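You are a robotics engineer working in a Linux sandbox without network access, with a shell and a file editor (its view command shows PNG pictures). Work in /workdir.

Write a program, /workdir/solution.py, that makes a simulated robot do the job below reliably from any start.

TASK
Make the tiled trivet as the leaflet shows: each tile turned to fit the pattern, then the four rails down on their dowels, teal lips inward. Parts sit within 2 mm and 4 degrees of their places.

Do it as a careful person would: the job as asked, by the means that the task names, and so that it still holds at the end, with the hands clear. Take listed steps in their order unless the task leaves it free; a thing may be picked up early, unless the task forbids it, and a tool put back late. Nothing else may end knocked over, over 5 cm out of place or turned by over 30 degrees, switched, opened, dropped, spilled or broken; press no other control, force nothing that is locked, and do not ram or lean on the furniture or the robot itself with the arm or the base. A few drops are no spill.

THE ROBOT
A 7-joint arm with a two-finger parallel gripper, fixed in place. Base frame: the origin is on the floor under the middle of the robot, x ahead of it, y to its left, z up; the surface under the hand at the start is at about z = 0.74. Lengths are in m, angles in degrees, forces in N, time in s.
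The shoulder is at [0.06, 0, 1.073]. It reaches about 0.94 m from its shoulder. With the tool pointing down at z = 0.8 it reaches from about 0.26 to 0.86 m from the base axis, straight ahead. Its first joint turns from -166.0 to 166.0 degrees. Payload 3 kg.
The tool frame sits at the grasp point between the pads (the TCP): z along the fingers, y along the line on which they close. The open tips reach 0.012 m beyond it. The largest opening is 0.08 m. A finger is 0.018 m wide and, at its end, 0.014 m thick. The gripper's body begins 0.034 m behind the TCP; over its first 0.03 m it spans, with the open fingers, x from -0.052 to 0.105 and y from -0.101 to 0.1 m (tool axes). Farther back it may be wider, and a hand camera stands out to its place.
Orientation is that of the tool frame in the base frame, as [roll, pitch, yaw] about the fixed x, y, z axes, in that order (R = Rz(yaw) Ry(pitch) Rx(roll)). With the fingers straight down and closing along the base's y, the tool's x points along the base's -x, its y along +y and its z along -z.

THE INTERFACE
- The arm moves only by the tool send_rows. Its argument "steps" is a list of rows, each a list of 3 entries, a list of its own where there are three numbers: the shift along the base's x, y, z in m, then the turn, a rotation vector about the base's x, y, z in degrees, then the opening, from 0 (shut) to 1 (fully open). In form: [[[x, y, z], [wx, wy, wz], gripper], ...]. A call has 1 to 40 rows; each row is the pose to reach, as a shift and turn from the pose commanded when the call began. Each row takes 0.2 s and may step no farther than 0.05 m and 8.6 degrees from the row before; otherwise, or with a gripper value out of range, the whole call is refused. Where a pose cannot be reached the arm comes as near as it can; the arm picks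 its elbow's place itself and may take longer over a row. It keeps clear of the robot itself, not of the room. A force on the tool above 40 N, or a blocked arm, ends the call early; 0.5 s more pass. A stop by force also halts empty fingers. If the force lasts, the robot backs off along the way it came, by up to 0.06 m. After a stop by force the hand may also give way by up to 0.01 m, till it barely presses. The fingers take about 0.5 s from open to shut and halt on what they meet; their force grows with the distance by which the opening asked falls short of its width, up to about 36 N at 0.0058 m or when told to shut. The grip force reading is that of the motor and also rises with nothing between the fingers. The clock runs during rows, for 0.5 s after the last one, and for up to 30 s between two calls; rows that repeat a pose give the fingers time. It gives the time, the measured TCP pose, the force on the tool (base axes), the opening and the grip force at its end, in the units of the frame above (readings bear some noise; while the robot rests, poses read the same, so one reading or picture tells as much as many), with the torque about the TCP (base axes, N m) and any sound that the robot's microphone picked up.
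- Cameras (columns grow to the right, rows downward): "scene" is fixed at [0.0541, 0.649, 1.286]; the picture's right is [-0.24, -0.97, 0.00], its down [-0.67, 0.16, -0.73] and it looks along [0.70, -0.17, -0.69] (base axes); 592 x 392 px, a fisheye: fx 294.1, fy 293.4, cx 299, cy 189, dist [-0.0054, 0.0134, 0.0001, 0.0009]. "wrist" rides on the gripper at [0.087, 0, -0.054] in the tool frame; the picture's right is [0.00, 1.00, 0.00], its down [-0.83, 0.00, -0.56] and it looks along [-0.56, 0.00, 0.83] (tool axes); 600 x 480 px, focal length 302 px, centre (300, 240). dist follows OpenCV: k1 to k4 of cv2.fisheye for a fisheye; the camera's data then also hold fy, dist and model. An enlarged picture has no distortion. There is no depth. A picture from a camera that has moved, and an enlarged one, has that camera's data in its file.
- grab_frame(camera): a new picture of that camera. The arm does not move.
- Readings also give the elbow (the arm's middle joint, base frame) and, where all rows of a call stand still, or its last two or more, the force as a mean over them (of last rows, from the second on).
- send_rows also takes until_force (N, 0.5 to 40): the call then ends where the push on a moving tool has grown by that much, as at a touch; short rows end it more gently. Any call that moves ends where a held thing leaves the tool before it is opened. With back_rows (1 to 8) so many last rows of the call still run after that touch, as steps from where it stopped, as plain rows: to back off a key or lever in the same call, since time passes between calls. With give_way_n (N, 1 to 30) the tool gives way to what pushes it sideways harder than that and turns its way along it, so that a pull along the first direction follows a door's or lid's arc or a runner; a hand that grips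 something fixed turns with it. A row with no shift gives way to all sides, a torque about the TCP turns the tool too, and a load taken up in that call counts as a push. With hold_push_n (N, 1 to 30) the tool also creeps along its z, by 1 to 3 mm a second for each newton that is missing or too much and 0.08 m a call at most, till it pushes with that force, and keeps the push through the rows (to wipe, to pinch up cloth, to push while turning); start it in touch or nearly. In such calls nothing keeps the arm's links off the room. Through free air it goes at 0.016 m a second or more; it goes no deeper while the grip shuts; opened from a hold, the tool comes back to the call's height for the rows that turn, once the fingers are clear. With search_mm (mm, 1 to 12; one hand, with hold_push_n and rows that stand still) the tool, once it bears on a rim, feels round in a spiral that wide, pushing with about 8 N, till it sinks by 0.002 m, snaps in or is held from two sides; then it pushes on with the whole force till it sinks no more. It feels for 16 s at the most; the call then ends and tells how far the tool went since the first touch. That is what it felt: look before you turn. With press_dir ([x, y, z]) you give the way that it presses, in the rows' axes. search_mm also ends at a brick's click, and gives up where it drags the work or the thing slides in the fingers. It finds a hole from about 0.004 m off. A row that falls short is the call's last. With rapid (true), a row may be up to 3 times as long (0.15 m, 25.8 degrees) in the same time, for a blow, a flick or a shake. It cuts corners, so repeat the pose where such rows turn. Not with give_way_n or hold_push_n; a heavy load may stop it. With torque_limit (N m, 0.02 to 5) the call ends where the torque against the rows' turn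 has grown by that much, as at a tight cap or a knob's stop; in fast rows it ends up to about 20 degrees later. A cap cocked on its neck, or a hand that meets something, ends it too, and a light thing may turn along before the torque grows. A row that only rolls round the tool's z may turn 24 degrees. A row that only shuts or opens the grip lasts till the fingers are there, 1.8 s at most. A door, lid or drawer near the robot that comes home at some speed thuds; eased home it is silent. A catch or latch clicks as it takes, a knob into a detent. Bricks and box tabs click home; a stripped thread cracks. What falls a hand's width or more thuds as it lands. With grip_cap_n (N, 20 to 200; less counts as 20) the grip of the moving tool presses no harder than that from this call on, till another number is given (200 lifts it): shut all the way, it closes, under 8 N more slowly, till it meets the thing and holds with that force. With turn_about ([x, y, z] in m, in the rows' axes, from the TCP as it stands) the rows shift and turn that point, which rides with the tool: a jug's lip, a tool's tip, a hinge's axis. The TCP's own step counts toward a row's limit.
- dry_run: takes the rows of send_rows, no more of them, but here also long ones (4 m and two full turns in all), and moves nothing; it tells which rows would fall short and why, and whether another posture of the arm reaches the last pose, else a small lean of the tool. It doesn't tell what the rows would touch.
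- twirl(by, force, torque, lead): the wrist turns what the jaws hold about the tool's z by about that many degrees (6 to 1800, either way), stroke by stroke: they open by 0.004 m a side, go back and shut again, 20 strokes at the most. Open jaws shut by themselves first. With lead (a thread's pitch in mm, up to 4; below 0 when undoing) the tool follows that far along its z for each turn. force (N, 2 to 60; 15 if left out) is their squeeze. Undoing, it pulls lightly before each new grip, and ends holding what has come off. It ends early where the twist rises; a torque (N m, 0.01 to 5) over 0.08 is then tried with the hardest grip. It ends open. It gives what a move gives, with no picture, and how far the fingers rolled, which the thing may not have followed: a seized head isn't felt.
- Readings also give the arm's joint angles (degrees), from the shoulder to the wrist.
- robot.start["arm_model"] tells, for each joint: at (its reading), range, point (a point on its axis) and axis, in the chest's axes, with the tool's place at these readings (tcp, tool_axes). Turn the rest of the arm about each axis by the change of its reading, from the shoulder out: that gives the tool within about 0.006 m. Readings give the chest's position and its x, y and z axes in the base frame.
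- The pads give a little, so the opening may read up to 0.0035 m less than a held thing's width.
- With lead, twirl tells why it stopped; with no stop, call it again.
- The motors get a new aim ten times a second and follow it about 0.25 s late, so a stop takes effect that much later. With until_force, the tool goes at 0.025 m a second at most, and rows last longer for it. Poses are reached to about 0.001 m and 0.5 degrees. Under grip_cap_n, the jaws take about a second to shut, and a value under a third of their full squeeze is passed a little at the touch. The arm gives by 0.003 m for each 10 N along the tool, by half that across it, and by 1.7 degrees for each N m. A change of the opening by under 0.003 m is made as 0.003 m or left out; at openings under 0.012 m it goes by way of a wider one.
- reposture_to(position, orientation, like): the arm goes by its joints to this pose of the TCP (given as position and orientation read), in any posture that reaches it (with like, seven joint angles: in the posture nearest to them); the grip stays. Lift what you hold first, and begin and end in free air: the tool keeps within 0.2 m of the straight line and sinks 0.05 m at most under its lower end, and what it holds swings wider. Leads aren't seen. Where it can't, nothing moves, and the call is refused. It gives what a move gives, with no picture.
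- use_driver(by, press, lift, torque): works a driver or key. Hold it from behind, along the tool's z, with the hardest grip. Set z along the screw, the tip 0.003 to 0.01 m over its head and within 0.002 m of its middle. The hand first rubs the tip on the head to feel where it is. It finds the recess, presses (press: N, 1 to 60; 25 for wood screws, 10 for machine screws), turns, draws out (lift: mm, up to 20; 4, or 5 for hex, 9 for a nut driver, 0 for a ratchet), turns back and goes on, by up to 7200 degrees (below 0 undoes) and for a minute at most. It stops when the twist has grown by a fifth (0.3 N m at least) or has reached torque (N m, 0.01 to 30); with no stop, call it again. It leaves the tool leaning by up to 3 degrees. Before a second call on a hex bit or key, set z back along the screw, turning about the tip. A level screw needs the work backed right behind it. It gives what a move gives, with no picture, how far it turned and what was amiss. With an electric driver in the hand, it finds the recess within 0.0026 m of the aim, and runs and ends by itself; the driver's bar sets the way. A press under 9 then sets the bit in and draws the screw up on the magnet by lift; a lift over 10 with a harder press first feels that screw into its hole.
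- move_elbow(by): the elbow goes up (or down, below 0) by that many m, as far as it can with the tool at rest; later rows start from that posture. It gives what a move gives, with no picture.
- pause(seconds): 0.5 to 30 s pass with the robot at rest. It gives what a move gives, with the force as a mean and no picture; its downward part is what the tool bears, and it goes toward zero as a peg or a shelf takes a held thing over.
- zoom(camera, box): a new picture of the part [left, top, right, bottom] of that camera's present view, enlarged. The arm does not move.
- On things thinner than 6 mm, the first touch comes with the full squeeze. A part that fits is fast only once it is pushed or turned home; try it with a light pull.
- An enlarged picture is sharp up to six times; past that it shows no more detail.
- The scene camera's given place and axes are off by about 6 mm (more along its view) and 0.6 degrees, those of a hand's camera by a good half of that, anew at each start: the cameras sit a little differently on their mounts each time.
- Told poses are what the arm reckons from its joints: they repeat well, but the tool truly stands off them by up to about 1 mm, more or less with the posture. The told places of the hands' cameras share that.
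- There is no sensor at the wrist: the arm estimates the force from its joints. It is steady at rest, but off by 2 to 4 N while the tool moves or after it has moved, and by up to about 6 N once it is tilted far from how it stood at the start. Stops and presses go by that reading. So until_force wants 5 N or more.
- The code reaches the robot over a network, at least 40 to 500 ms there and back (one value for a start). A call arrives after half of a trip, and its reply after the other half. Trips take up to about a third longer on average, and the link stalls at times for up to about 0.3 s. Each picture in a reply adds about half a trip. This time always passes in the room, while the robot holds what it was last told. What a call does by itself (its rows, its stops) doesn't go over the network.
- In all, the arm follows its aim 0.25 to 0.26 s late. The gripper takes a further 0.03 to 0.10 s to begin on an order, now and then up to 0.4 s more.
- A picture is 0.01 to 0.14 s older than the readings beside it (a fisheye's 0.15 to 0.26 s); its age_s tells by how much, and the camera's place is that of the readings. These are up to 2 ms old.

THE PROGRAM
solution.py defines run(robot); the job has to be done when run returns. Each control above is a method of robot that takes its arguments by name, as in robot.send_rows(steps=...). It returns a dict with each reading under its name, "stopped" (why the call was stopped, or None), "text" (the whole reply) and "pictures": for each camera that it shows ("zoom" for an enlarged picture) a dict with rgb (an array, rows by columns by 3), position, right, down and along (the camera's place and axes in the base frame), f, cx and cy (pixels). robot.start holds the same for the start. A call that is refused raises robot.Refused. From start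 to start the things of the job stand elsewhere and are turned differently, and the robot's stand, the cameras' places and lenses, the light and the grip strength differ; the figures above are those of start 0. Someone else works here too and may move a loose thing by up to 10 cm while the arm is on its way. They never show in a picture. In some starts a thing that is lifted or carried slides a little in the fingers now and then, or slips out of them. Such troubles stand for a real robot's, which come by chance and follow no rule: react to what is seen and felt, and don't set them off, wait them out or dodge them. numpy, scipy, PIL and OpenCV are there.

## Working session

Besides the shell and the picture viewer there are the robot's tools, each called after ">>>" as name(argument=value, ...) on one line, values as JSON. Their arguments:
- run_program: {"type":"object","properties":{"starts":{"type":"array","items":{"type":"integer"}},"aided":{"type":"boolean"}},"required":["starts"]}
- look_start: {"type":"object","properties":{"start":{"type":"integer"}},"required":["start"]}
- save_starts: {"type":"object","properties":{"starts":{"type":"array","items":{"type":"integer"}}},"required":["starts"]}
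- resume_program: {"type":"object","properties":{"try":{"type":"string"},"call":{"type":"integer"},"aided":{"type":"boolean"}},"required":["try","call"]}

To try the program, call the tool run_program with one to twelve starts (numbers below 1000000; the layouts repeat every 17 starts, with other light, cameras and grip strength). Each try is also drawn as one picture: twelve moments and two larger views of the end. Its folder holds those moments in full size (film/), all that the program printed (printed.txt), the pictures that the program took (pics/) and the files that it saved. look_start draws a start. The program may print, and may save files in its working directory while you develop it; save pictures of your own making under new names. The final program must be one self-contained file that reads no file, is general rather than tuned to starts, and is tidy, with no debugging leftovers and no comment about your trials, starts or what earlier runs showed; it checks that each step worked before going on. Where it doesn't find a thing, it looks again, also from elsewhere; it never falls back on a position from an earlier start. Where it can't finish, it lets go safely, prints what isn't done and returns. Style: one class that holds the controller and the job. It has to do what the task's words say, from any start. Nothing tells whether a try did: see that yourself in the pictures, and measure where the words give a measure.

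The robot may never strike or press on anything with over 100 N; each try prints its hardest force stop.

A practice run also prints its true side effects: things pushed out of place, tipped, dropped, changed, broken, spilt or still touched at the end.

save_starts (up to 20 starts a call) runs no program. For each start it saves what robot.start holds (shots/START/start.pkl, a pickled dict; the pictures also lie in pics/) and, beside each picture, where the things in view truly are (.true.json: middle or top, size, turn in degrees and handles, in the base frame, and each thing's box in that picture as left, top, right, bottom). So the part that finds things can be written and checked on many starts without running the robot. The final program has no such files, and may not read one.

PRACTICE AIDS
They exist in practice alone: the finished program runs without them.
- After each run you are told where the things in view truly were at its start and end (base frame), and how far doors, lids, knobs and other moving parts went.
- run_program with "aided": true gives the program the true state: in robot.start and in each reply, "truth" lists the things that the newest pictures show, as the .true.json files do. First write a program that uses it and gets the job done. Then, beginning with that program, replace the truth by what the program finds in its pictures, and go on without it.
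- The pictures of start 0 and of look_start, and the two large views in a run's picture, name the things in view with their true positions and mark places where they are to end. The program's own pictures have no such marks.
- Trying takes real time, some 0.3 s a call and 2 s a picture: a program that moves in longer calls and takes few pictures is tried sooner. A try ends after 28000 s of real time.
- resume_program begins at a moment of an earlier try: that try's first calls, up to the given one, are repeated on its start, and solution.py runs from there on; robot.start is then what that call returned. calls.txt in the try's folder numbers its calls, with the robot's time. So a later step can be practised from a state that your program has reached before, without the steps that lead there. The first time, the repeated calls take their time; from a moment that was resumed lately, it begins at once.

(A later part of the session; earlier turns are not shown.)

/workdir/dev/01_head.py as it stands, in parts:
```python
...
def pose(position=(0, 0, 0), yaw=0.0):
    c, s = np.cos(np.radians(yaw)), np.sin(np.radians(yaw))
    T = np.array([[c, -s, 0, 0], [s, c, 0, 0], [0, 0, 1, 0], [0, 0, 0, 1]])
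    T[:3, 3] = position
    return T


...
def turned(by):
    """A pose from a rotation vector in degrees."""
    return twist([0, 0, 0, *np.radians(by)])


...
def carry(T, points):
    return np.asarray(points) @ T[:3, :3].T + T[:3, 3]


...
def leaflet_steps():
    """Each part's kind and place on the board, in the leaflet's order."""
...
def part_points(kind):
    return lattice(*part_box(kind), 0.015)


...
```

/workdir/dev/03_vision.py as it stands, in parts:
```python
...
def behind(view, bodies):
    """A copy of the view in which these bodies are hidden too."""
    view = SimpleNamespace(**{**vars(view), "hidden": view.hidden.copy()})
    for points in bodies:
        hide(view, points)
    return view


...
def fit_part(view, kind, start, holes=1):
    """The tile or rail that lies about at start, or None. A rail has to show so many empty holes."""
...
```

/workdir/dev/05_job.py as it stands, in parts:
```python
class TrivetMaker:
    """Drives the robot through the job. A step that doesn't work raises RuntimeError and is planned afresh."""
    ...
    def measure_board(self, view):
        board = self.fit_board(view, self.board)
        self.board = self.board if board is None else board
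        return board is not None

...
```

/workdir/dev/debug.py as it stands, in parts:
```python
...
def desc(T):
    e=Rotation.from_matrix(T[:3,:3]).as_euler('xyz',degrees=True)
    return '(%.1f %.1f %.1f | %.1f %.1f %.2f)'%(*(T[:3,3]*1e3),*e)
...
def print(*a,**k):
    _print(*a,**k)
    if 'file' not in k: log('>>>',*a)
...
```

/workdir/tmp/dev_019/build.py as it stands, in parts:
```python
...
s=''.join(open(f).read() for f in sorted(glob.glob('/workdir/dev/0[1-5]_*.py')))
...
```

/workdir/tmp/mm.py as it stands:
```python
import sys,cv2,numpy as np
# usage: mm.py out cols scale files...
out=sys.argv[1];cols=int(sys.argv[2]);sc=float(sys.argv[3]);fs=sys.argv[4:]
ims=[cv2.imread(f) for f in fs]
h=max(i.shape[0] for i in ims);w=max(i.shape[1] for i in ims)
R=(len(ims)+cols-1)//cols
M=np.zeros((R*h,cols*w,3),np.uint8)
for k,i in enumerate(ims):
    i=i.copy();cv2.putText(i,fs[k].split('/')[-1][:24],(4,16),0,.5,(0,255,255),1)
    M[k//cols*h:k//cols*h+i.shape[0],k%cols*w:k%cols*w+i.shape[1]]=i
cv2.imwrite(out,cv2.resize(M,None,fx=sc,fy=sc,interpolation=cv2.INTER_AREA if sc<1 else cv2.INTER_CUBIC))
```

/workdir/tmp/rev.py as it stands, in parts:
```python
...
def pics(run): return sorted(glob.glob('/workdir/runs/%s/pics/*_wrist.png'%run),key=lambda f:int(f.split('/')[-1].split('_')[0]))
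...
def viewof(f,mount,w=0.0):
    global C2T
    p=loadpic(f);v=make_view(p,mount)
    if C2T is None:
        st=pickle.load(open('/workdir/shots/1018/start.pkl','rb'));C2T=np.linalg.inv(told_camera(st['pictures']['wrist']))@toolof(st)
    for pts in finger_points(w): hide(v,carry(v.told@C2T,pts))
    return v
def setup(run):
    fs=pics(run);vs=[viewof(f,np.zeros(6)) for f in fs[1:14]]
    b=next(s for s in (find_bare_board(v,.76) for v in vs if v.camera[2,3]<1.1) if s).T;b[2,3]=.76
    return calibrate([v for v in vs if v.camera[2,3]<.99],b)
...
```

View /workdir/runs/047_start1036/film.png

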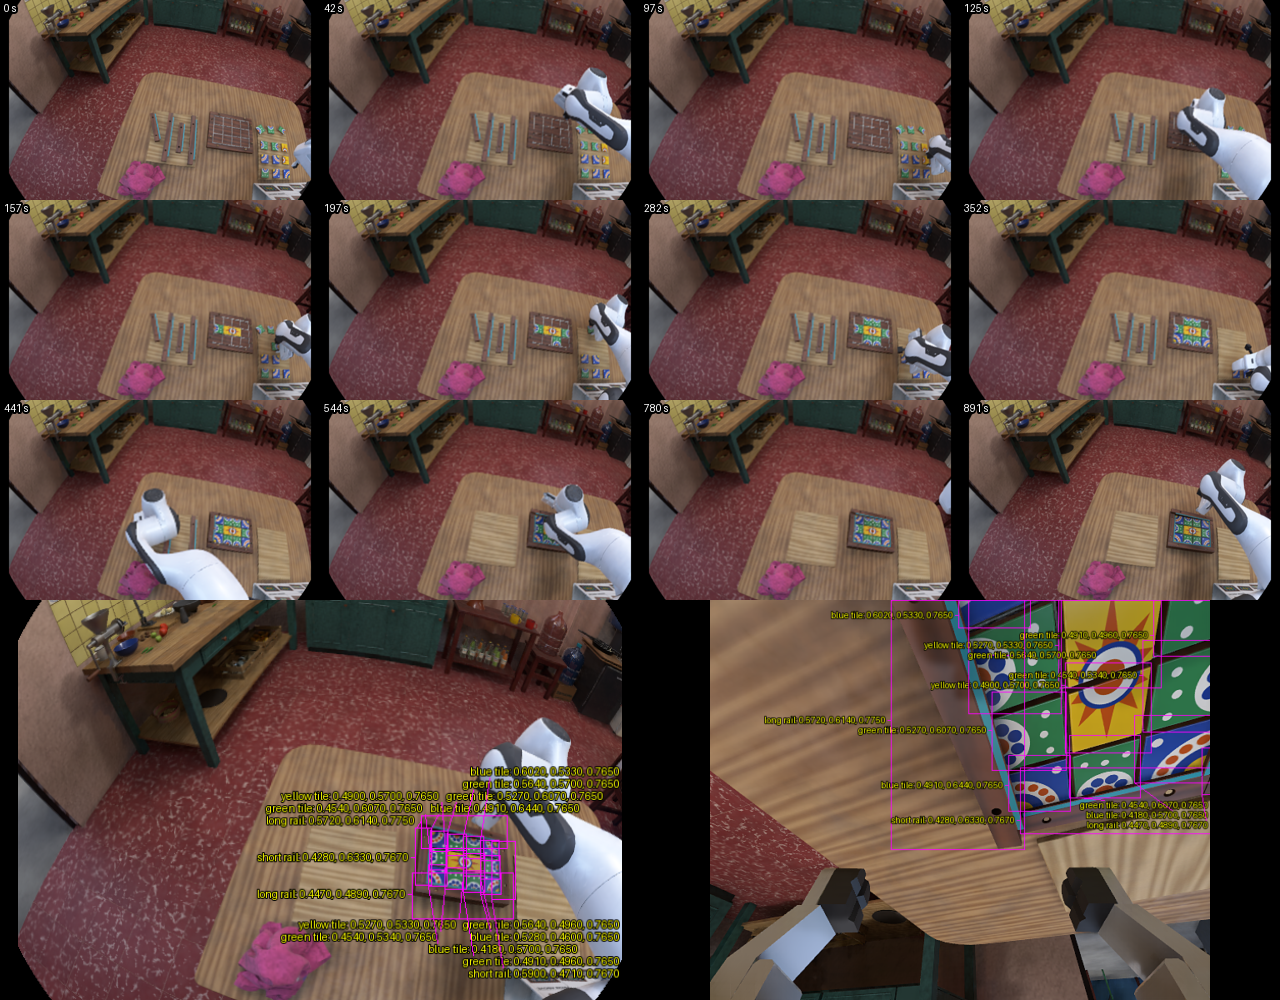

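```bash
cd /workdir && R=runs/047_start1036; sed -n 268,387p $R/calls.txt | cut -c1-40 | paste - - - - ; ls $R/pics | grep wrist.png | sort -n | tail -62 | head -20| tr '\n' ' '; head -3 $R/calls.txt; ls $R/film
```

```text
268 491.1 s send_rows	269 492.3 s send_rows	270 496.0 s send_rows	271 497.2 s send_rows
272 498.2 s send_rows	273 498.3 s grab_frame	274 502.8 s send_rows	275 502.9 s grab_frame
276 507.7 s send_rows	277 510.0 s send_rows	278 511.0 s send_rows	279 513.5 s send_rows
280 516.5 s reposture_to	281 517.6 s send_rows	282 517.8 s grab_frame	283 519.6 s send_rows
284 519.7 s grab_frame	285 521.0 s send_rows	286 522.0 s send_rows	287 523.6 s send_rows
288 525.4 s send_rows	289 527.1 s send_rows	290 528.3 s send_rows	291 531.3 s send_rows
292 534.4 s send_rows	293 535.6 s send_rows	294 536.6 s send_rows	295 536.7 s grab_frame
296 538.7 s send_rows	297 538.9 s grab_frame	298 541.9 s send_rows	299 542.0 s grab_frame
300 544.4 s send_rows	301 544.6 s grab_frame	302 547.2 s send_rows	303 547.3 s grab_frame
304 550.4 s send_rows	305 550.5 s grab_frame	306 566.5 s send_rows	307 566.6 s grab_frame
308 578.9 s send_rows	309 579.0 s grab_frame	310 596.5 s send_rows	311 596.6 s grab_frame
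312 616.5 s send_rows	313 616.7 s grab_frame	314 619.8 s reposture_to	315 620.0 s grab_frame
316 626.5 s send_rows	317 626.6 s grab_frame	318 628.6 s send_rows	319 628.7 s grab_frame
320 631.1 s send_rows	321 631.2 s grab_frame	322 633.9 s send_rows	323 634.1 s grab_frame
324 637.2 s send_rows	325 637.3 s grab_frame	326 652.2 s send_rows	327 652.3 s grab_frame
328 667.4 s send_rows	329 667.5 s grab_frame	330 670.6 s send_rows	331 670.7 s grab_frame
332 677.7 s send_rows	333 677.8 s grab_frame	334 679.8 s send_rows	335 679.9 s grab_frame
336 682.0 s send_rows	337 682.2 s grab_frame	338 684.2 s send_rows	339 684.5 s grab_frame
340 686.9 s send_rows	341 687.0 s grab_frame	342 689.6 s send_rows	343 689.7 s grab_frame
344 692.9 s send_rows	345 693.0 s grab_frame	346 708.5 s send_rows	347 708.6 s grab_frame
348 721.2 s send_rows	349 721.3 s grab_frame	350 733.9 s send_rows	351 734.0 s grab_frame
352 752.5 s send_rows	353 752.7 s grab_frame	354 779.6 s send_rows	355 779.7 s grab_frame
356 810.7 s send_rows	357 810.8 s grab_frame	358 817.5 s send_rows	359 817.6 s grab_frame
360 819.6 s send_rows	361 819.7 s grab_frame	362 822.0 s send_rows	363 822.1 s grab_frame
364 824.2 s send_rows	365 824.3 s grab_frame	366 826.6 s send_rows	367 826.7 s grab_frame
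368 828.7 s send_rows	369 828.8 s grab_frame	370 831.2 s send_rows	371 831.3 s grab_frame
372 833.9 s send_rows	373 834.0 s grab_frame	374 837.3 s send_rows	375 837.4 s grab_frame
376 854.2 s send_rows	377 854.3 s grab_frame	378 876.7 s send_rows	379 876.9 s grab_frame
380 880.2 s send_rows	381 880.3 s grab_frame	382 886.7 s send_rows	383 886.8 s grab_frame
384 888.8 s send_rows	385 888.9 s grab_frame	386 890.2 s send_rows	387 891.2 s send_rows
248_wrist.png 250_wrist.png 255_wrist.png 258_wrist.png 268_wrist.png 271_wrist.png 278_wrist.png 280_wrist.png 291_wrist.png 293_wrist.png 298_wrist.png 300_wrist.png 311_wrist.png 313_wrist.png 321_wrist.png 323_wrist.png 334_wrist.png 336_wrist.png 338_wrist.png 341_wrist.png 1 1.8 s send_rows
2 4.2 s send_rows
3 4.3 s grab_frame
00_0s.png
01_42s.png
02_97s.png
03_125s.png
04_157s.png
05_197s.png
06_282s.png
07_352s.png
08_441s.png
09_544s.png
10_780s.png
11_891s.png
```

```bash
cd /workdir && P=runs/047_start1036/pics; python tmp/mm.py tmp/o.png 3 1 $P/321_wrist.png $P/323_wrist.png $P/334_wrist.png $P/336_wrist.png $P/338_wrist.png $P/341_wrist.png $P/343_wrist.png $P/345_wrist.png $P/347_wrist.png; cat dev/04_plan.py | sed -n 1,143p | grep -n "def grips" -A32; grep -n "def edges" -B2 -A75 dev/02_models.py | sed -n 1,110p
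```

```text
119:def grips(kind):
120-    """The ways to hold a part, as (cost, tool pose in the part's frame), cheapest first."""
121-    low, high = part_box(kind)
122-    sides, offsets, far = (((0, 90, 180, 270), (0, 7, -7, 12, -12, 16, -16, 19), 14) if kind in TILES
123-                           else ((0, 180), (0, 25, -25, 50, -50), 40))
124-    ways = []
125-    for side, offset, tilt, roll in product(sides, offsets, (0, 10, -10, 20, 30, 35, 40, 45), (0, 4, -4)):
126-        depth = GRIP_DEPTH + 3 * MM * min(abs(tilt) / 30, 1)
127-        height = np.dot(polar(1, abs(tilt)), (TIP, FINGER_HALF)) - depth
128-        grip = pose((0, (low[1] + high[1]) / 2, height), side) @ turned((roll, 0, 0))
129-        ways.append((abs(tilt) / 8 + (offset / far) ** 2 + 1.5 * abs(roll), grip @ hand((offset * MM, 0, 0), 0, tilt)))
130-    return sorted(ways, key=lambda way: way[0])
131-
132-
133-def viewpoint(target, distance, yaw, tilt):
134-    """The tool pose from which the camera looks at the target."""
135-    T = hand(np.zeros(3), yaw, tilt)
136-    return moved_to(T, target - carry(T, CAMERA_PLACE + distance * CAMERA_AXIS))
137-
138-
139-def shortfall(value, wanted):
140-    """0 where a margin is as wide as wanted, up to 1 where it is gone."""
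141-    return max(0.0, 1 - value / wanted)
142-
143-
119-
120-@lru_cache(None)
121:def edges(kind):
122-    if kind in TILES:
123-        return printed_edges(kind, drawing(kind)[1:], 1.2)
124-    if kind in RAILS:
125-        half, lip = RAILS[kind].half / MM, RAILS[kind].lip / MM
126-        points, normals = along_outline(oblong(-lip, lip, 12.9, 18.3), 0.5)
127-        keep = np.where(np.abs(normals[:, 0]) > 0.5, np.abs(points[:, 1] - 15.6) < 1.9,
128-                        (np.arange(len(points)) % 8 == 0) & (np.abs(points[:, 0]) < lip - 2))
129-        body = rim_edges(oblong(-half, half, -12, 12), 3.0, 0.0)
130-        return np.vstack([edge_set(points[keep], normals[keep], np.subtract(WALNUT, TEAL), height=0.35 * MM),
131-                          printed_edges(kind, drawing(kind)[-2:], 0.8), body[body[:, 4] < 0.5]])
132-    if kind == "grid":  # from afar a rib is a thin line, and both its sides count
133-        return np.vstack([edge_set(*along_outline(rib, 6.0), np.subtract(WALNUT, WHITE), height=RIB_HEIGHT * 0.7)
134-                          for rib, _ in drawing("board")[2:]])
135-    x, y = BOARD_HALF / MM + 0.15  # rounded edges show a little under the faces that they bound
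136-    sets = [rim_edges(oblong(-x, x, -y, y), 6.0, np.subtract(OAK, WALNUT), -1.2 * MM)]
137-    for i in np.arange(-2.5, 3):
138-        for j in np.arange(-2, 3):
139-            cell = rim_edges(oblong(-25.4, 25.4, -25.4, 25.4) + [52 * i, 52 * j], 6.35,
140-                             np.subtract(WHITE, WALNUT), RIB_HEIGHT - 0.6 * MM)
141-            cell[:, 9:12] *= -1
142-            on_rib = (np.abs(cell[:, :2]) < [2 * PITCH + MM, 1.5 * PITCH + MM]).all(axis=1)
143-            clear = np.abs(np.abs(cell[:, :2] - [PITCH * i, PITCH * j]).min(axis=1)) < 20 * MM
144-            sets.append(cell[on_rib & clear])
145-    return np.vstack(sets)
146-
147-
148-def moved_edges(model, T):
149-    turn = T[:3, :3].T
150-    return np.hstack([carry(T, model[:, 0:3]), model[:, 3:6] @ turn, model[:, 6:9], model[:, 9:12] @ turn])
151-
152-
```

View /workdir/tmp/o.png

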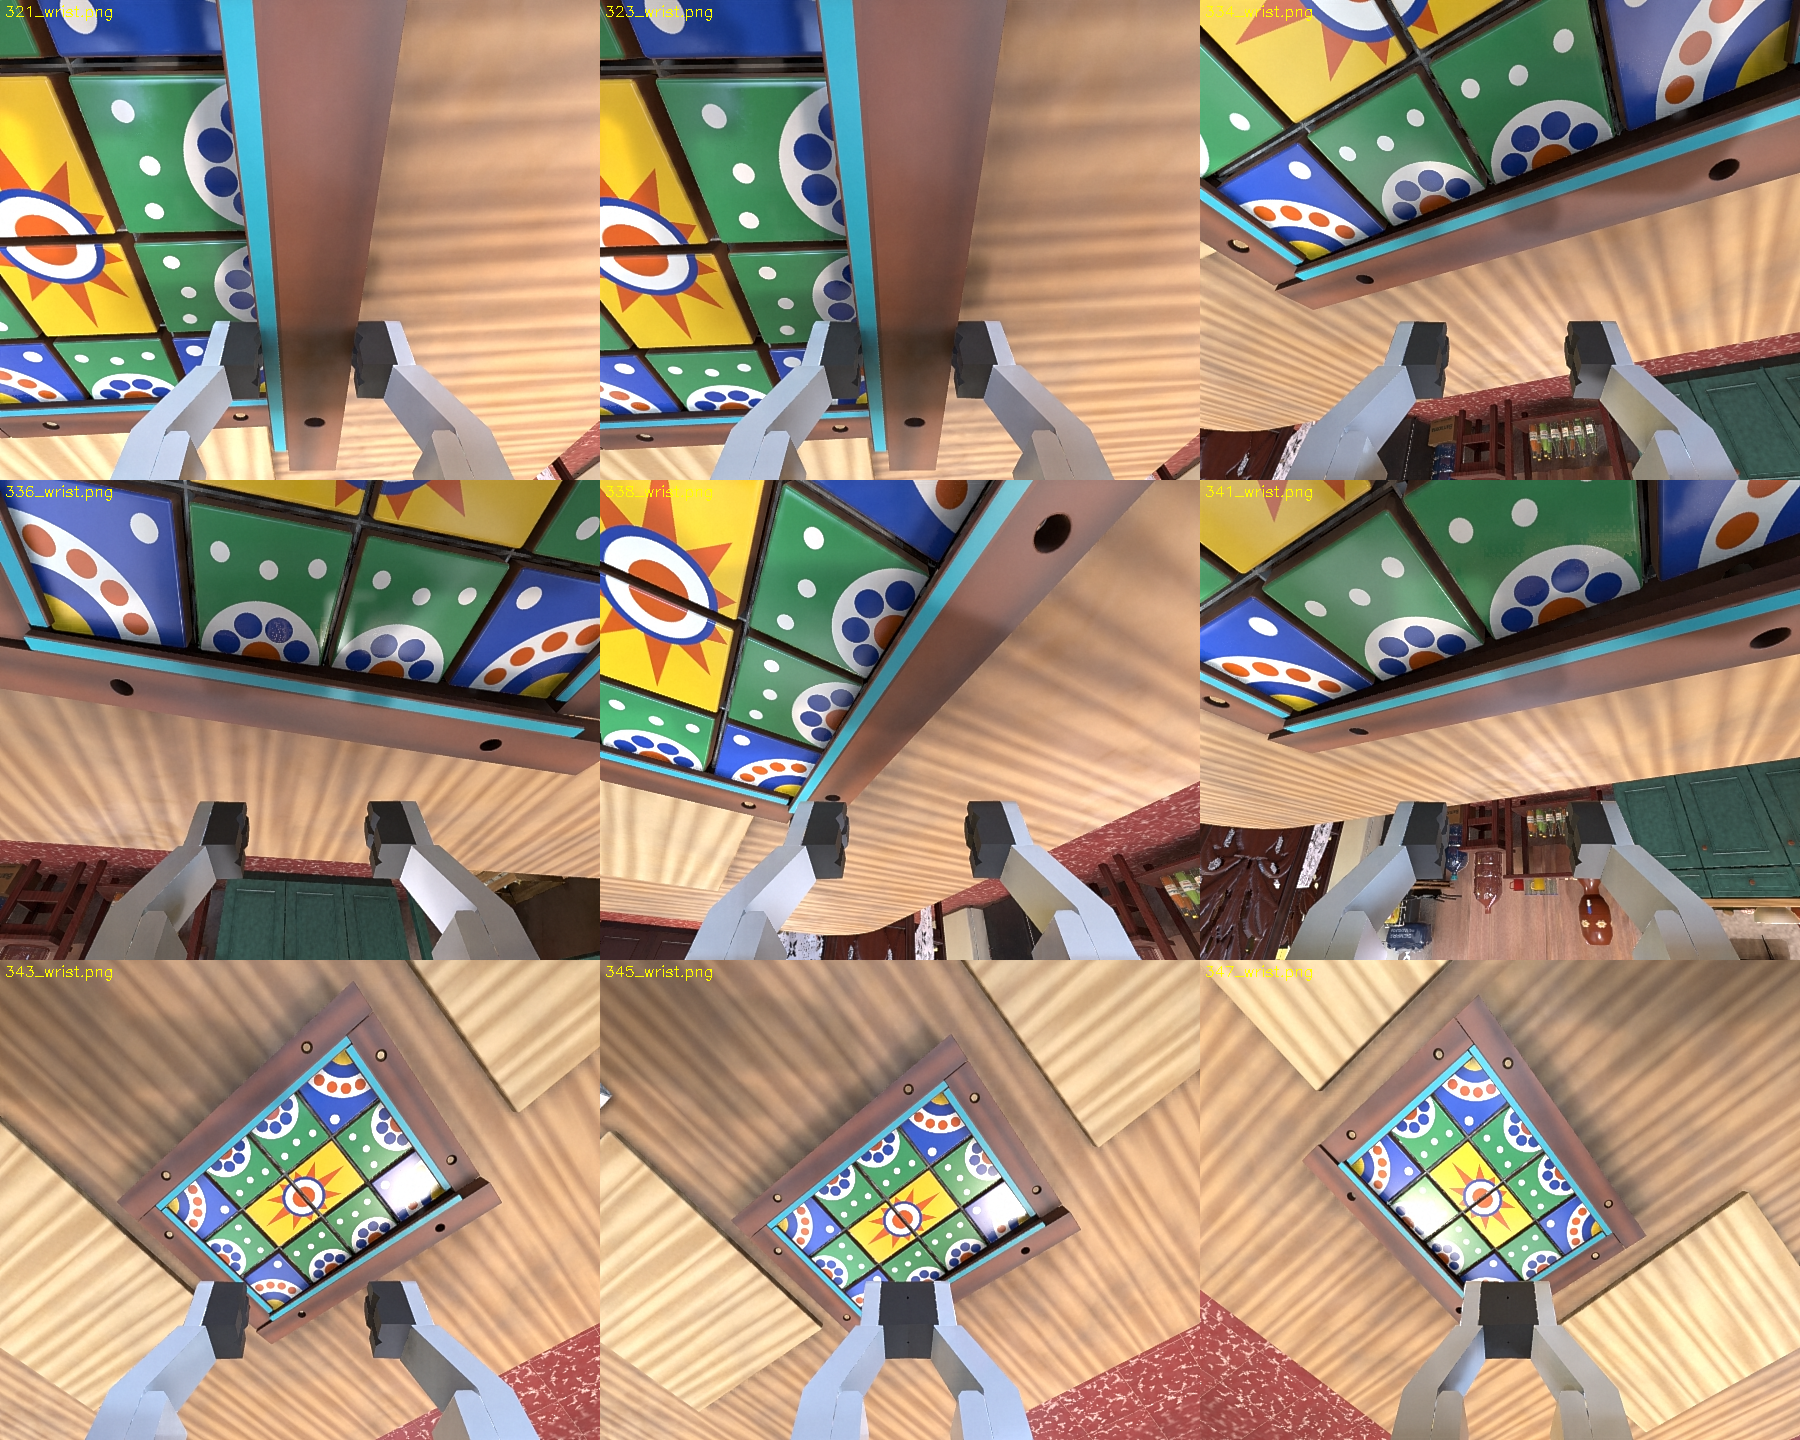

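```bash
cd /workdir && cat dev/mkresume.py dev/debug.py dev/build.py; cat > tmp/rev11.py <<'E'
import sys,os;sys.path.insert(0,'/workdir/tmp')
from rev import *
run='047_start1036'
mount,board=setup(run);print(mount,desc(board))
st=pickle.load(open('/workdir/shots/1018/start.pkl','rb'))
m=TrivetMaker.__new__(TrivetMaker);m.board=board;m.stand=None;m.table=.74;m.loose=[];m.held=None;m.failures=[];m.mats=[]
m.seats=[SimpleNamespace(kind=k,place=p,taken=p,berth=0) for k,p in leaflet_steps()]
seat=max(m.seats[14:],key=lambda s:(board@s.place)[0,3]);seat.taken=None
for f in pics(run):
    n=int(f.split('/')[-1].split('_')[0])
    if n<334: continue
    v=viewof(f,mount,0.04)
    ok=m.measure_board(behind(v,[carry(m.board@seat.place,part_points(seat.kind)*1.1)]))
    T=m.board@seat.place
    out=[]
    for S in (T,T@pose((0,0,.0075))@turned((0,3.3,0)),T@pose((0,0,.0075))@turned((0,-3.3,0))):
        p=fit_part(v,seat.kind,S,holes=0)
        out.append('%s sc %.2f d %.1f'%(desc(np.linalg.inv(T)@p.T),p.score,p.doubt*1e3) if p else None)
    print(n,ok,'h %.2f'%v.camera[2,3],*out,sep=' | ')
E
python tmp/rev11.py
```

```text
# usage: python dev/mkresume.py RUN N [extra files]: build a solution that carries on from the state at look N of RUN
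import sys,pickle,base64,subprocess,glob
run,n=sys.argv[1],int(sys.argv[2])
S={s['n']:s for s in pickle.load(open('/workdir/runs/%s/states.pkl'%run,'rb'))}[n]
subprocess.run(['python','/workdir/dev/build.py','/workdir/dev/debug.py']+sys.argv[3:])
open('/workdir/solution.py','a').write('''

import base64
def _init(s,robot):
    s.robot=robot;s.troubles=RuntimeError,robot.Refused;vars(s).update(pickle.loads(base64.b64decode(%r)));s.wide_views=[];s.reading=pickle.loads(base64.b64decode(%r));robot.n=%d
    for k,x in globals().get('NEWSTATE',{}).items(): vars(s).setdefault(k,x)
TrivetMaker.__init__=_init
TrivetMaker.survey=TrivetMaker.calibrate_camera=lambda s:None
TrivetMaker.find_parts=globals().get('prepare',lambda s:s.search(s.tool[:3,3]) if s.held is None else None)
TrivetMaker.is_bare_table=lambda s,p:True
'''%(base64.b64encode(S['state']),base64.b64encode(pickle.dumps(S['reading'])),n))


# ---- development only
import time, pickle, traceback
np.set_printoptions(suppress=True, linewidth=200)
def desc(T):
    e=Rotation.from_matrix(T[:3,:3]).as_euler('xyz',degrees=True)
    return '(%.1f %.1f %.1f | %.1f %.1f %.2f)'%(*(T[:3,3]*1e3),*e)
def tdesc(T): return '(%.1f %.1f %.1f | y%.0f s%.0f)'%(*(T[:3,3]*1e3),yaw_of(T),slope_of(T))
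LOG=open('log.txt','w');STATES=[]
def log(*a): print(*a,file=LOG,flush=True)
_print=print
def print(*a,**k):
    _print(*a,**k)
    if 'file' not in k: log('>>>',*a)
class Spy:
    def __init__(s,r): s.r=r;s.start=r.start;s.Refused=r.Refused;s.n=0
    def __getattr__(s,name):
        def call(**k):
            s.n+=1
            try: rep=getattr(s.r,name)(**k)
            except s.r.Refused as e: log('   #%d REFUSED'%s.n,name,e);raise
            extra=''
            if 'time' not in rep: log('   #%d %s'%(s.n,name));return rep
            if name=='send_rows': extra='n%d d%s w%s g%.2f %s'%(len(k['steps']),np.round(np.array(k['steps'][-1][0])*1e3,1),np.round(k['steps'][-1][1],1),k['steps'][-1][2],{a:b for a,b in k.items() if a!='steps'} or '')
            snd=[l for l in rep['text'].split('\n') if 'sound' in l or 'hear' in l or 'click' in l or 'thud' in l]
            log('   #%d t%.0f %s %s -> %s q%s F%s w%.4f %s %s'%(s.n,rep['time'],name,extra,np.round(np.array(rep['position'])*1e3,1),np.round(rep['joint angles']).astype(int),rep['ft_force'],rep['grip_width'],(rep['stopped'] or '')[:110],snd or ''))
            return rep
        return call
def wrapm(name,after):
    f=getattr(TrivetMaker,name)
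    def g(self,*a,**k):
        t=time.process_time();r=f(self,*a,**k);log(name,after(self,r,*a,**k),'cpu %.1f'%(time.process_time()-t));return r
    setattr(TrivetMaker,name,g)
def parts(s): return '; '.join('%s%s d%.2f'%(p.kind[:2],desc(p.T),p.doubt*1e3) for p in s.loose)
wrapm('survey',lambda s,r:(desc(s.board),s.stand is not None and desc(s.stand)))
wrapm('calibrate_camera',lambda s,r:(np.round(s.mount[:3]*1e3,2),np.round(np.degrees(s.mount[3:]),2),desc(s.board)))
wrapm('find_parts',lambda s,r:(s.stand is not None and desc(s.stand),parts(s),[(desc(m.T),m.high) for m in s.mats]))
wrapm('take_stock',lambda s,r,*a:(len(s.loose),len(r)))
wrapm('second_choice',lambda s,r,*a:bool(r))
wrapm('best_grasp',lambda s,r,ps,seat:r and (r.part.kind,desc(r.part.T),'grip',tdesc(r.grip),'cost %.1f q %s'%(r.cost,np.round(r.posture.joints))))
wrapm('take',lambda s,r,plan,seat:(desc(plan.part.T),'grip',desc(s.held.grip)))
wrapm('measure_grip',lambda s,r,v:(r,desc(s.held.grip)))
wrapm('measure_board',lambda s,r,v:(r,desc(s.board)))
wrapm('sits_well',lambda s,r,seat,T:(r,desc(np.linalg.inv(s.board@seat.place)@T)))
wrapm('press',lambda s,r,*a:r)
wrapm('free_spot',lambda s,r:tdesc(r))
wrapm('review',lambda s,r:r)
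wrapm('find_board',lambda s,r:(r,desc(s.board)))
_cal=calibrate
def calibrate(v,b):
    r=_cal(v,b);log('calibrate',r and (np.round(r[0][:3]*1e3,2),np.round(np.degrees(r[0][3:]),2),desc(r[1])));return r
_fit=fit
def fit(view,model,start,*a,**k):
    r=_fit(view,model,start,*a,**k)
    if len(a)>1 and a[0][2]==.7*MM: log('   boardfit score %.2f support %.2f n %d doubt %.2f'%(r.score,r.support,r.share*len(model),r.doubt*1e3))
    return r
_rel=TrivetMaker.release
def release(s):
    if s.board is not None:
        P=np.linalg.inv(s.board)@s.tool@np.linalg.inv(s.held.grip);seat=min(s.seats,key=lambda q:gap(q.place,P));log('release at',desc(np.linalg.inv(seat.place)@P))
    _rel(s)
TrivetMaker.release=release
_look=TrivetMaker.look
def look(s):
    v=_look(s);STATES.append(dict(n=s.robot.n,state=pickle.dumps({k:x for k,x in vars(s).items() if k not in('robot','wide_views','reading','troubles')}),reading={k:x for k,x in s.reading.items() if k!='pictures'}));return v
TrivetMaker.look=look
_note=TrivetMaker.note
def note(s,reading,*a):
    _note(s,reading,*a)
    if getattr(s,'stand',None) is not None:
        p=s.posture();r=s.arm_room(p);h=clearance(carry(s.tool,s.hand_points()),s.leaflet_blocks())
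        if min(r,h)<.025: log('   ROOM arm %.0f hand %.0f'%(r*1e3,h*1e3))
TrivetMaker.note=note
wrapm('go_by_joints',lambda s,r,g,p,w:(tdesc(g),np.round(p.joints),w))
wrapm('drag',lambda s,r,p:(desc(p.T),parts(s)))
wrapm('draw_board',lambda s,r:(desc(s.board),s.overreach()))
wrapm('nudge',lambda s,r,*a:r)
def run(robot):
    m=TrivetMaker(Spy(robot))
    try: m.make()
    except Exception: log(traceback.format_exc());raise
    else:
        try:
            m.opening=FULL_OPENING
            for v in m.views_of(m.board[:3,3],0.36,1): pass
        except Exception: log(traceback.format_exc())
    finally: pickle.dump(STATES,open('states.pkl','wb'));log('cpu total',time.process_time())
import glob,sys
s=''.join(open(f).read() for f in sorted(glob.glob('/workdir/dev/0[1-5]_*.py')))
for f in sys.argv[1:]: s+=open(f).read()
open('/workdir/solution.py','w').write(s)
[-0.00181978  0.0030296   0.00154244 -0.00003801 -0.00414214  0.00603349] (508.5 551.7 760.0) rp 0.0 0.0 yaw 134.91
334 | True | h 0.87 | None | None | (-0.9 -1.3 7.3) rp 5.2 -3.2 yaw 0.13 sc 1.00 d 0.2
336 | True | h 0.87 | None | None | (-0.8 -1.1 7.2) rp 5.2 -3.1 yaw -0.05 sc 1.00 d 0.2
338 | True | h 0.87 | None | (-1.2 0.0 10.2) rp 8.3 -3.3 yaw 0.13 sc 0.99 d 1.3 | (-1.0 -1.2 7.5) rp 5.3 -3.2 yaw 0.11 sc 0.95 d 0.5
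341 | True | h 0.85 | None | None | (-0.8 -1.1 7.6) rp 5.1 -3.1 yaw -0.15 sc 1.00 d 0.3
343 | True | h 1.03 | None | (-0.7 -1.8 6.0) rp 4.2 -2.1 yaw -0.58 sc 0.94 d 0.6 | (-1.0 -0.7 7.8) rp 4.6 -3.4 yaw 0.26 sc 0.97 d 0.5
345 | True | h 1.04 | None | None | None
347 | True | h 1.04 | None | (-0.5 -2.8 4.4) rp 4.2 0.1 yaw -1.74 sc 0.74 d 1.4 | (-0.5 -0.7 7.8) rp 4.7 -2.5 yaw -0.17 sc 0.76 d 0.6
350 | True | h 1.04 | None | (-0.7 -1.8 6.1) rp 4.2 -1.9 yaw -0.45 sc 0.66 d 1.0 | (-0.7 -1.7 6.1) rp 4.2 -1.9 yaw -0.43 sc 0.66 d 0.9
352 | True | h 1.04 | (-0.8 -0.9 7.6) rp 4.5 -3.0 yaw 0.07 sc 0.96 d 0.4 | (-0.8 -0.9 7.6) rp 4.5 -3.0 yaw 0.07 sc 0.96 d 0.4 | (-0.8 -0.9 7.6) rp 4.6 -3.0 yaw 0.07 sc 0.96 d 0.4
355 | True | h 0.89 | (-0.7 -0.9 7.7) rp 4.1 -2.9 yaw 0.10 sc 0.86 d 0.2 | (-3.4 -0.1 6.9) rp 2.0 -3.2 yaw -0.07 sc 0.63 d 0.3 | (-0.7 -0.9 7.7) rp 4.1 -2.9 yaw 0.10 sc 0.86 d 0.2
357 | True | h 0.88 | (-0.1 -1.0 7.1) rp 3.3 -3.1 yaw 0.27 sc 0.95 d 0.2 | None | (-0.3 -1.0 7.2) rp 4.8 -3.1 yaw 0.27 sc 0.99 d 0.2
359 | True | h 0.87 | None | (-3.5 -6.6 0.4) rp 0.1 -3.1 yaw 0.25 sc 0.76 d 0.4 | (-0.9 -1.3 7.3) rp 5.2 -3.1 yaw 0.23 sc 0.97 d 0.2
361 | True | h 0.87 | None | None | (-0.9 -1.2 7.2) rp 5.2 -3.1 yaw -0.01 sc 0.99 d 0.3
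363 | True | h 0.84 | None | None | (-0.9 -1.2 7.4) rp 5.3 -3.1 yaw 0.20 sc 0.97 d 0.2
365 | True | h 1.03 | None | (-0.6 -0.8 7.6) rp 4.7 -2.7 yaw -0.04 sc 0.96 d 0.4 | (-0.6 -0.8 7.7) rp 4.7 -2.8 yaw -0.01 sc 0.96 d 0.4
367 | True | h 1.04 | (-0.8 -6.6 -1.9) rp 3.2 2.4 yaw -3.09 sc 0.63 d 1.5 | (-0.7 -3.3 3.4) rp 4.3 0.0 yaw -1.63 sc 0.64 d 1.2 | (-0.7 -0.1 8.8) rp 5.2 -2.2 yaw -0.37 sc 0.64 d 1.0
370 | True | h 1.04 | (-0.8 -0.9 8.0) rp 5.5 -2.8 yaw 0.05 sc 0.97 d 0.5 | (-0.8 -0.9 8.0) rp 5.5 -2.8 yaw 0.05 sc 0.97 d 0.5 | (-0.8 -0.9 7.8) rp 5.0 -2.9 yaw 0.07 sc 0.97 d 0.6
372 | True | h 0.89 | (-0.7 -0.9 7.6) rp 4.1 -2.9 yaw 0.12 sc 0.84 d 0.3 | (-0.7 -1.0 7.7) rp 4.3 -2.9 yaw 0.11 sc 0.87 d 0.3 | (-0.7 -0.9 7.6) rp 4.1 -2.9 yaw 0.12 sc 0.84 d 0.3
374 | True | h 0.88 | (-0.4 -1.1 7.3) rp 3.0 -3.1 yaw 0.32 sc 0.94 d 0.2 | None | (-0.5 -1.1 7.4) rp 4.5 -3.1 yaw 0.32 sc 0.99 d 0.2
376 | True | h 0.87 | None | (-3.1 -7.5 -0.7) rp -0.8 -3.1 yaw 0.27 sc 0.72 d 1.0 | (-0.9 -1.3 7.4) rp 5.1 -3.1 yaw 0.26 sc 0.99 d 0.2
378 | True | h 0.87 | (-0.5 -1.3 7.1) rp 4.9 -3.1 yaw 0.22 sc 0.95 d 0.4 | (-0.5 -1.3 7.1) rp 4.9 -3.1 yaw 0.21 sc 0.95 d 0.4 | (-0.5 -1.3 7.1) rp 4.9 -3.1 yaw 0.21 sc 0.95 d 0.4
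380 | True | h 0.87 | (-3.0 -8.1 -1.5) rp -1.5 -2.6 yaw -0.04 sc 0.74 d 0.6 | (-4.8 -6.7 0.2) rp -0.1 -2.9 yaw 0.15 sc 0.72 d 0.5 | (-0.8 -1.3 7.3) rp 5.2 -3.1 yaw 0.26 sc 0.97 d 0.2
382 | True | h 0.87 | None | None | (-0.9 -1.1 7.3) rp 5.2 -3.1 yaw 0.00 sc 0.99 d 0.3
385 | True | h 0.84 | None | None | (-0.9 -1.1 7.4) rp 5.3 -3.1 yaw 0.16 sc 0.99 d 0.2
387 | True | h 1.03 | None | (-0.6 -0.7 7.8) rp 4.8 -2.7 yaw -0.06 sc 0.98 d 0.4 | (-0.6 -0.8 7.8) rp 4.7 -2.7 yaw -0.06 sc 0.98 d 0.4
389 | True | h 1.04 | (-0.7 -4.1 2.1) rp 4.1 0.1 yaw -1.70 sc 0.61 d 1.3 | None | (-0.6 -0.1 8.8) rp 5.0 -2.4 yaw -0.26 sc 0.62 d 0.9
391 | True | h 1.04 | None | None | (-1.0 -0.3 8.4) rp 4.7 -3.4 yaw 0.29 sc 0.61 d 0.9
393 | True | h 1.04 | None | None | None
396 | True | h 1.04 | None | (-0.6 -2.0 5.5) rp 4.2 -1.1 yaw -0.86 sc 0.65 d 1.0 | (-0.6 -1.1 7.2) rp 4.5 -2.0 yaw -0.38 sc 0.64 d 0.9
398 | True | h 1.32 | (3.5 -9.2 -3.3) rp 3.7 -1.9 yaw -0.38 sc 0.99 d 12.7 | (0.5 -4.7 2.2) rp 4.0 -0.8 yaw -1.27 sc 0.99 d 12.5 | (1.5 -5.6 1.1) rp 4.1 -1.7 yaw -0.58 sc 0.99 d 13.0
401 | True | h 1.32 | None | (0.0 -0.8 7.4) rp 4.0 -1.9 yaw -0.40 sc 0.99 d 1.7 | (-0.1 -0.8 7.4) rp 4.0 -2.4 yaw -0.10 sc 0.99 d 1.7
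403 | True | h 0.88 | (-0.5 -1.2 7.4) rp 4.8 -3.1 yaw 0.31 sc 0.99 d 0.2 | (-0.5 -1.1 7.2) rp 3.7 -3.1 yaw 0.31 sc 0.97 d 0.2 | (-0.5 -1.2 7.3) rp 4.8 -3.1 yaw 0.31 sc 0.99 d 0.2
405 | True | h 0.87 | None | (-2.9 -7.0 0.2) rp -0.1 -3.1 yaw 0.30 sc 0.73 d 0.7 | (-0.9 -1.3 7.4) rp 5.1 -3.1 yaw 0.27 sc 0.98 d 0.2
407 | True | h 0.87 | (-0.9 -1.2 7.5) rp 5.6 -3.0 yaw 0.26 sc 0.95 d 0.3 | (-0.9 -1.2 7.5) rp 5.6 -3.0 yaw 0.26 sc 0.95 d 0.3 | (-0.9 -1.2 7.4) rp 5.4 -3.1 yaw 0.27 sc 0.94 d 0.3
410 | True | h 0.87 | None | (-3.1 -7.9 -1.3) rp -1.3 -3.0 yaw 0.23 sc 0.74 d 0.9 | (-0.9 -1.3 7.4) rp 5.2 -3.1 yaw 0.28 sc 0.98 d 0.2
412 | True | h 0.87 | (-0.7 -1.3 7.4) rp 5.4 -3.0 yaw 0.21 sc 0.94 d 0.4 | (-0.6 -1.4 7.0) rp 4.6 -3.1 yaw 0.23 sc 0.92 d 0.4 | (-0.6 -1.3 7.2) rp 5.1 -3.1 yaw 0.24 sc 0.94 d 0.4
414 | True | h 0.87 | (-3.4 -8.5 -2.0) rp -1.9 -3.1 yaw 0.25 sc 0.72 d 0.7 | (-4.4 -8.3 -1.7) rp -1.6 -3.1 yaw 0.25 sc 0.76 d 0.6 | (-0.9 -1.3 7.4) rp 5.2 -3.1 yaw 0.25 sc 0.98 d 0.2
416 | True | h 0.87 | None | None | (-0.9 -1.2 7.2) rp 5.2 -3.1 yaw -0.02 sc 0.99 d 0.3
418 | True | h 0.84 | None | None | (-0.9 -1.1 7.5) rp 5.3 -3.0 yaw 0.13 sc 1.00 d 0.2
420 | True | h 1.03 | None | (-0.6 -0.8 7.7) rp 4.9 -2.7 yaw -0.05 sc 0.97 d 0.5 | (-0.6 -0.8 7.7) rp 4.9 -2.7 yaw -0.04 sc 0.97 d 0.5
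422 | True | h 1.04 | None | (-0.7 -6.3 -1.3) rp 3.4 2.1 yaw -2.90 sc 0.62 d 1.4 | (-0.8 -0.1 9.0) rp 5.2 -2.3 yaw -0.31 sc 0.63 d 1.0
424 | True | h 1.04 | (-0.8 -0.9 7.9) rp 5.1 -2.8 yaw 0.02 sc 0.97 d 0.5 | (-0.7 -0.9 8.0) rp 4.7 -2.4 yaw -0.04 sc 0.95 d 0.6 | (-0.8 -0.9 7.6) rp 4.5 -3.0 yaw 0.04 sc 0.95 d 0.6
427 | True | h 0.89 | (-0.7 -0.8 7.6) rp 3.9 -2.9 yaw 0.12 sc 0.83 d 0.3 | None | (-0.7 -1.5 8.6) rp 4.0 -3.3 yaw -0.10 sc 0.87 d 0.3
429 | True | h 0.88 | (-0.5 -1.1 7.3) rp 4.8 -3.1 yaw 0.30 sc 0.99 d 0.2 | (-0.5 -1.0 7.2) rp 2.6 -3.1 yaw 0.30 sc 0.95 d 0.2 | (-0.5 -1.1 7.4) rp 5.3 -3.1 yaw 0.30 sc 0.99 d 0.2
431 | True | h 0.87 | None | (-2.9 -5.6 1.8) rp 1.2 -2.9 yaw 0.11 sc 0.75 d 0.4 | (-0.8 -1.3 7.3) rp 5.2 -3.1 yaw 0.23 sc 0.98 d 0.2
433 | True | h 0.87 | (-0.6 -1.3 7.1) rp 4.8 -3.1 yaw 0.21 sc 0.94 d 0.4 | (-0.7 -1.3 7.1) rp 4.8 -3.1 yaw 0.21 sc 0.93 d 0.4 | (-0.6 -1.3 7.1) rp 4.8 -3.1 yaw 0.21 sc 0.94 d 0.4
```

```bash
cd /workdir && python - <<'E'
import glob,re
rows=[]
for f in sorted(glob.glob('runs/0[23]*/log.txt')+glob.glob('runs/04*/log.txt')):
    L=open(f).read().split('\n')
    for i,l in enumerate(L):
        if l.startswith('release at'):
            nxt=next((x for x in L[i:] if x.startswith('>>>')),'')
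            if 'rail' in nxt:
                v=[float(x) for x in re.findall(r'-?[\d.]+',l)]
                if abs(v[0])<10 and abs(v[1])<10: rows.append((v[2],v[0],v[1],v[3],v[4],v[5],f.split('/')[1],nxt[4:]))
print(len(rows))
import numpy as np
print(np.percentile([r[0] for r in rows],[0,10,50,80,90,95,100]))
for r in sorted(rows)[-14:]: print(r)
print([r for r in rows if 'in place' not in r[-1]])
E
grep -h "met something on the way" -B6 runs/03*/log.txt runs/04*/log.txt | grep -E "until_force|>>>" | cut -c1-190 | tail -60
```

```text
94
[0.5   1.9   2.6   3.3   3.84  6.805 8.   ]
(3.5, 0.3, -0.2, -0.2, 0.0, -0.05, '027_start78', 'short rail: in place')
(3.6, 0.3, -0.4, 0.1, -0.1, 0.2, '023_start58', 'short rail: in place')
(3.7, -0.4, -0.5, -0.1, 0.2, 0.02, '024_start64', "long rail: the arm didn't get through (it fell short)")
(3.7, -0.2, -0.2, -2.1, 0.2, 0.03, '021_start51', 'long rail: in place')
(3.9, -0.2, -0.1, -2.3, -0.3, 0.09, '023_start61', 'long rail: in place')
(4.2, -0.1, 0.5, -6.2, -0.0, 0.12, '034_start32', 'long rail: in place')
(4.3, 0.6, 0.9, -6.1, 0.1, 0.02, '020_start55', 'long rail: in place')
(4.8, -0.1, 0.4, -4.0, -0.2, 0.09, '025_start51', 'long rail: in place')
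(6.7, 0.1, -0.4, -0.0, 0.0, -0.11, '027_start74', 'long rail: in place')
(7.0, 0.5, 0.9, -5.9, -0.1, 0.15, '026_start72', 'long rail: in place')
(7.4, -0.1, -0.6, -0.3, 0.0, 0.08, '026_start73', 'long rail: in place')
(7.6, -0.0, -0.3, 0.0, -0.4, 0.16, '023_start58', 'long rail: in place')
(7.9, -0.2, -0.6, -0.1, -0.3, 0.21, '023_start52', "long rail: it didn't settle into its place")
(8.0, -0.3, -1.0, 0.2, -0.2, 0.12, '023_start52', 'long rail: in place')
[(7.9, -0.2, -0.6, -0.1, -0.3, 0.21, '023_start52', "long rail: it didn't settle into its place"), (3.7, -0.4, -0.5, -0.1, 0.2, 0.02, '024_start64', "long rail: the arm didn't get through (it fell short)")]
   #267 t510 send_rows n5 d[-0.1  0.1 -6.5] w[0.  0.  0.1] g0.00 {'until_force': 7} -> [612.5  80.4 794.3] q[ 26  30 -16 125  19  25  85] F[0.8, 1.1, 6.6] w0.0299  
   #268 t512 send_rows n6 d[ 0.   0.2 -9.3] w[-0.2  0.1  0.3] g0.00 {'until_force': 12} -> [612.2  80.2 794. ] q[ 27  30 -17 125  19  26  85] F[0.5, 0.1, 2.8] w0.0299 stopped in row 4: the f
>>> long rail: the part met something on the way down
```

>>> save_starts(starts=[1036])

```text
shots/1036: start.pkl, pics/000_scene.true.json, pics/000_wrist.true.json
```

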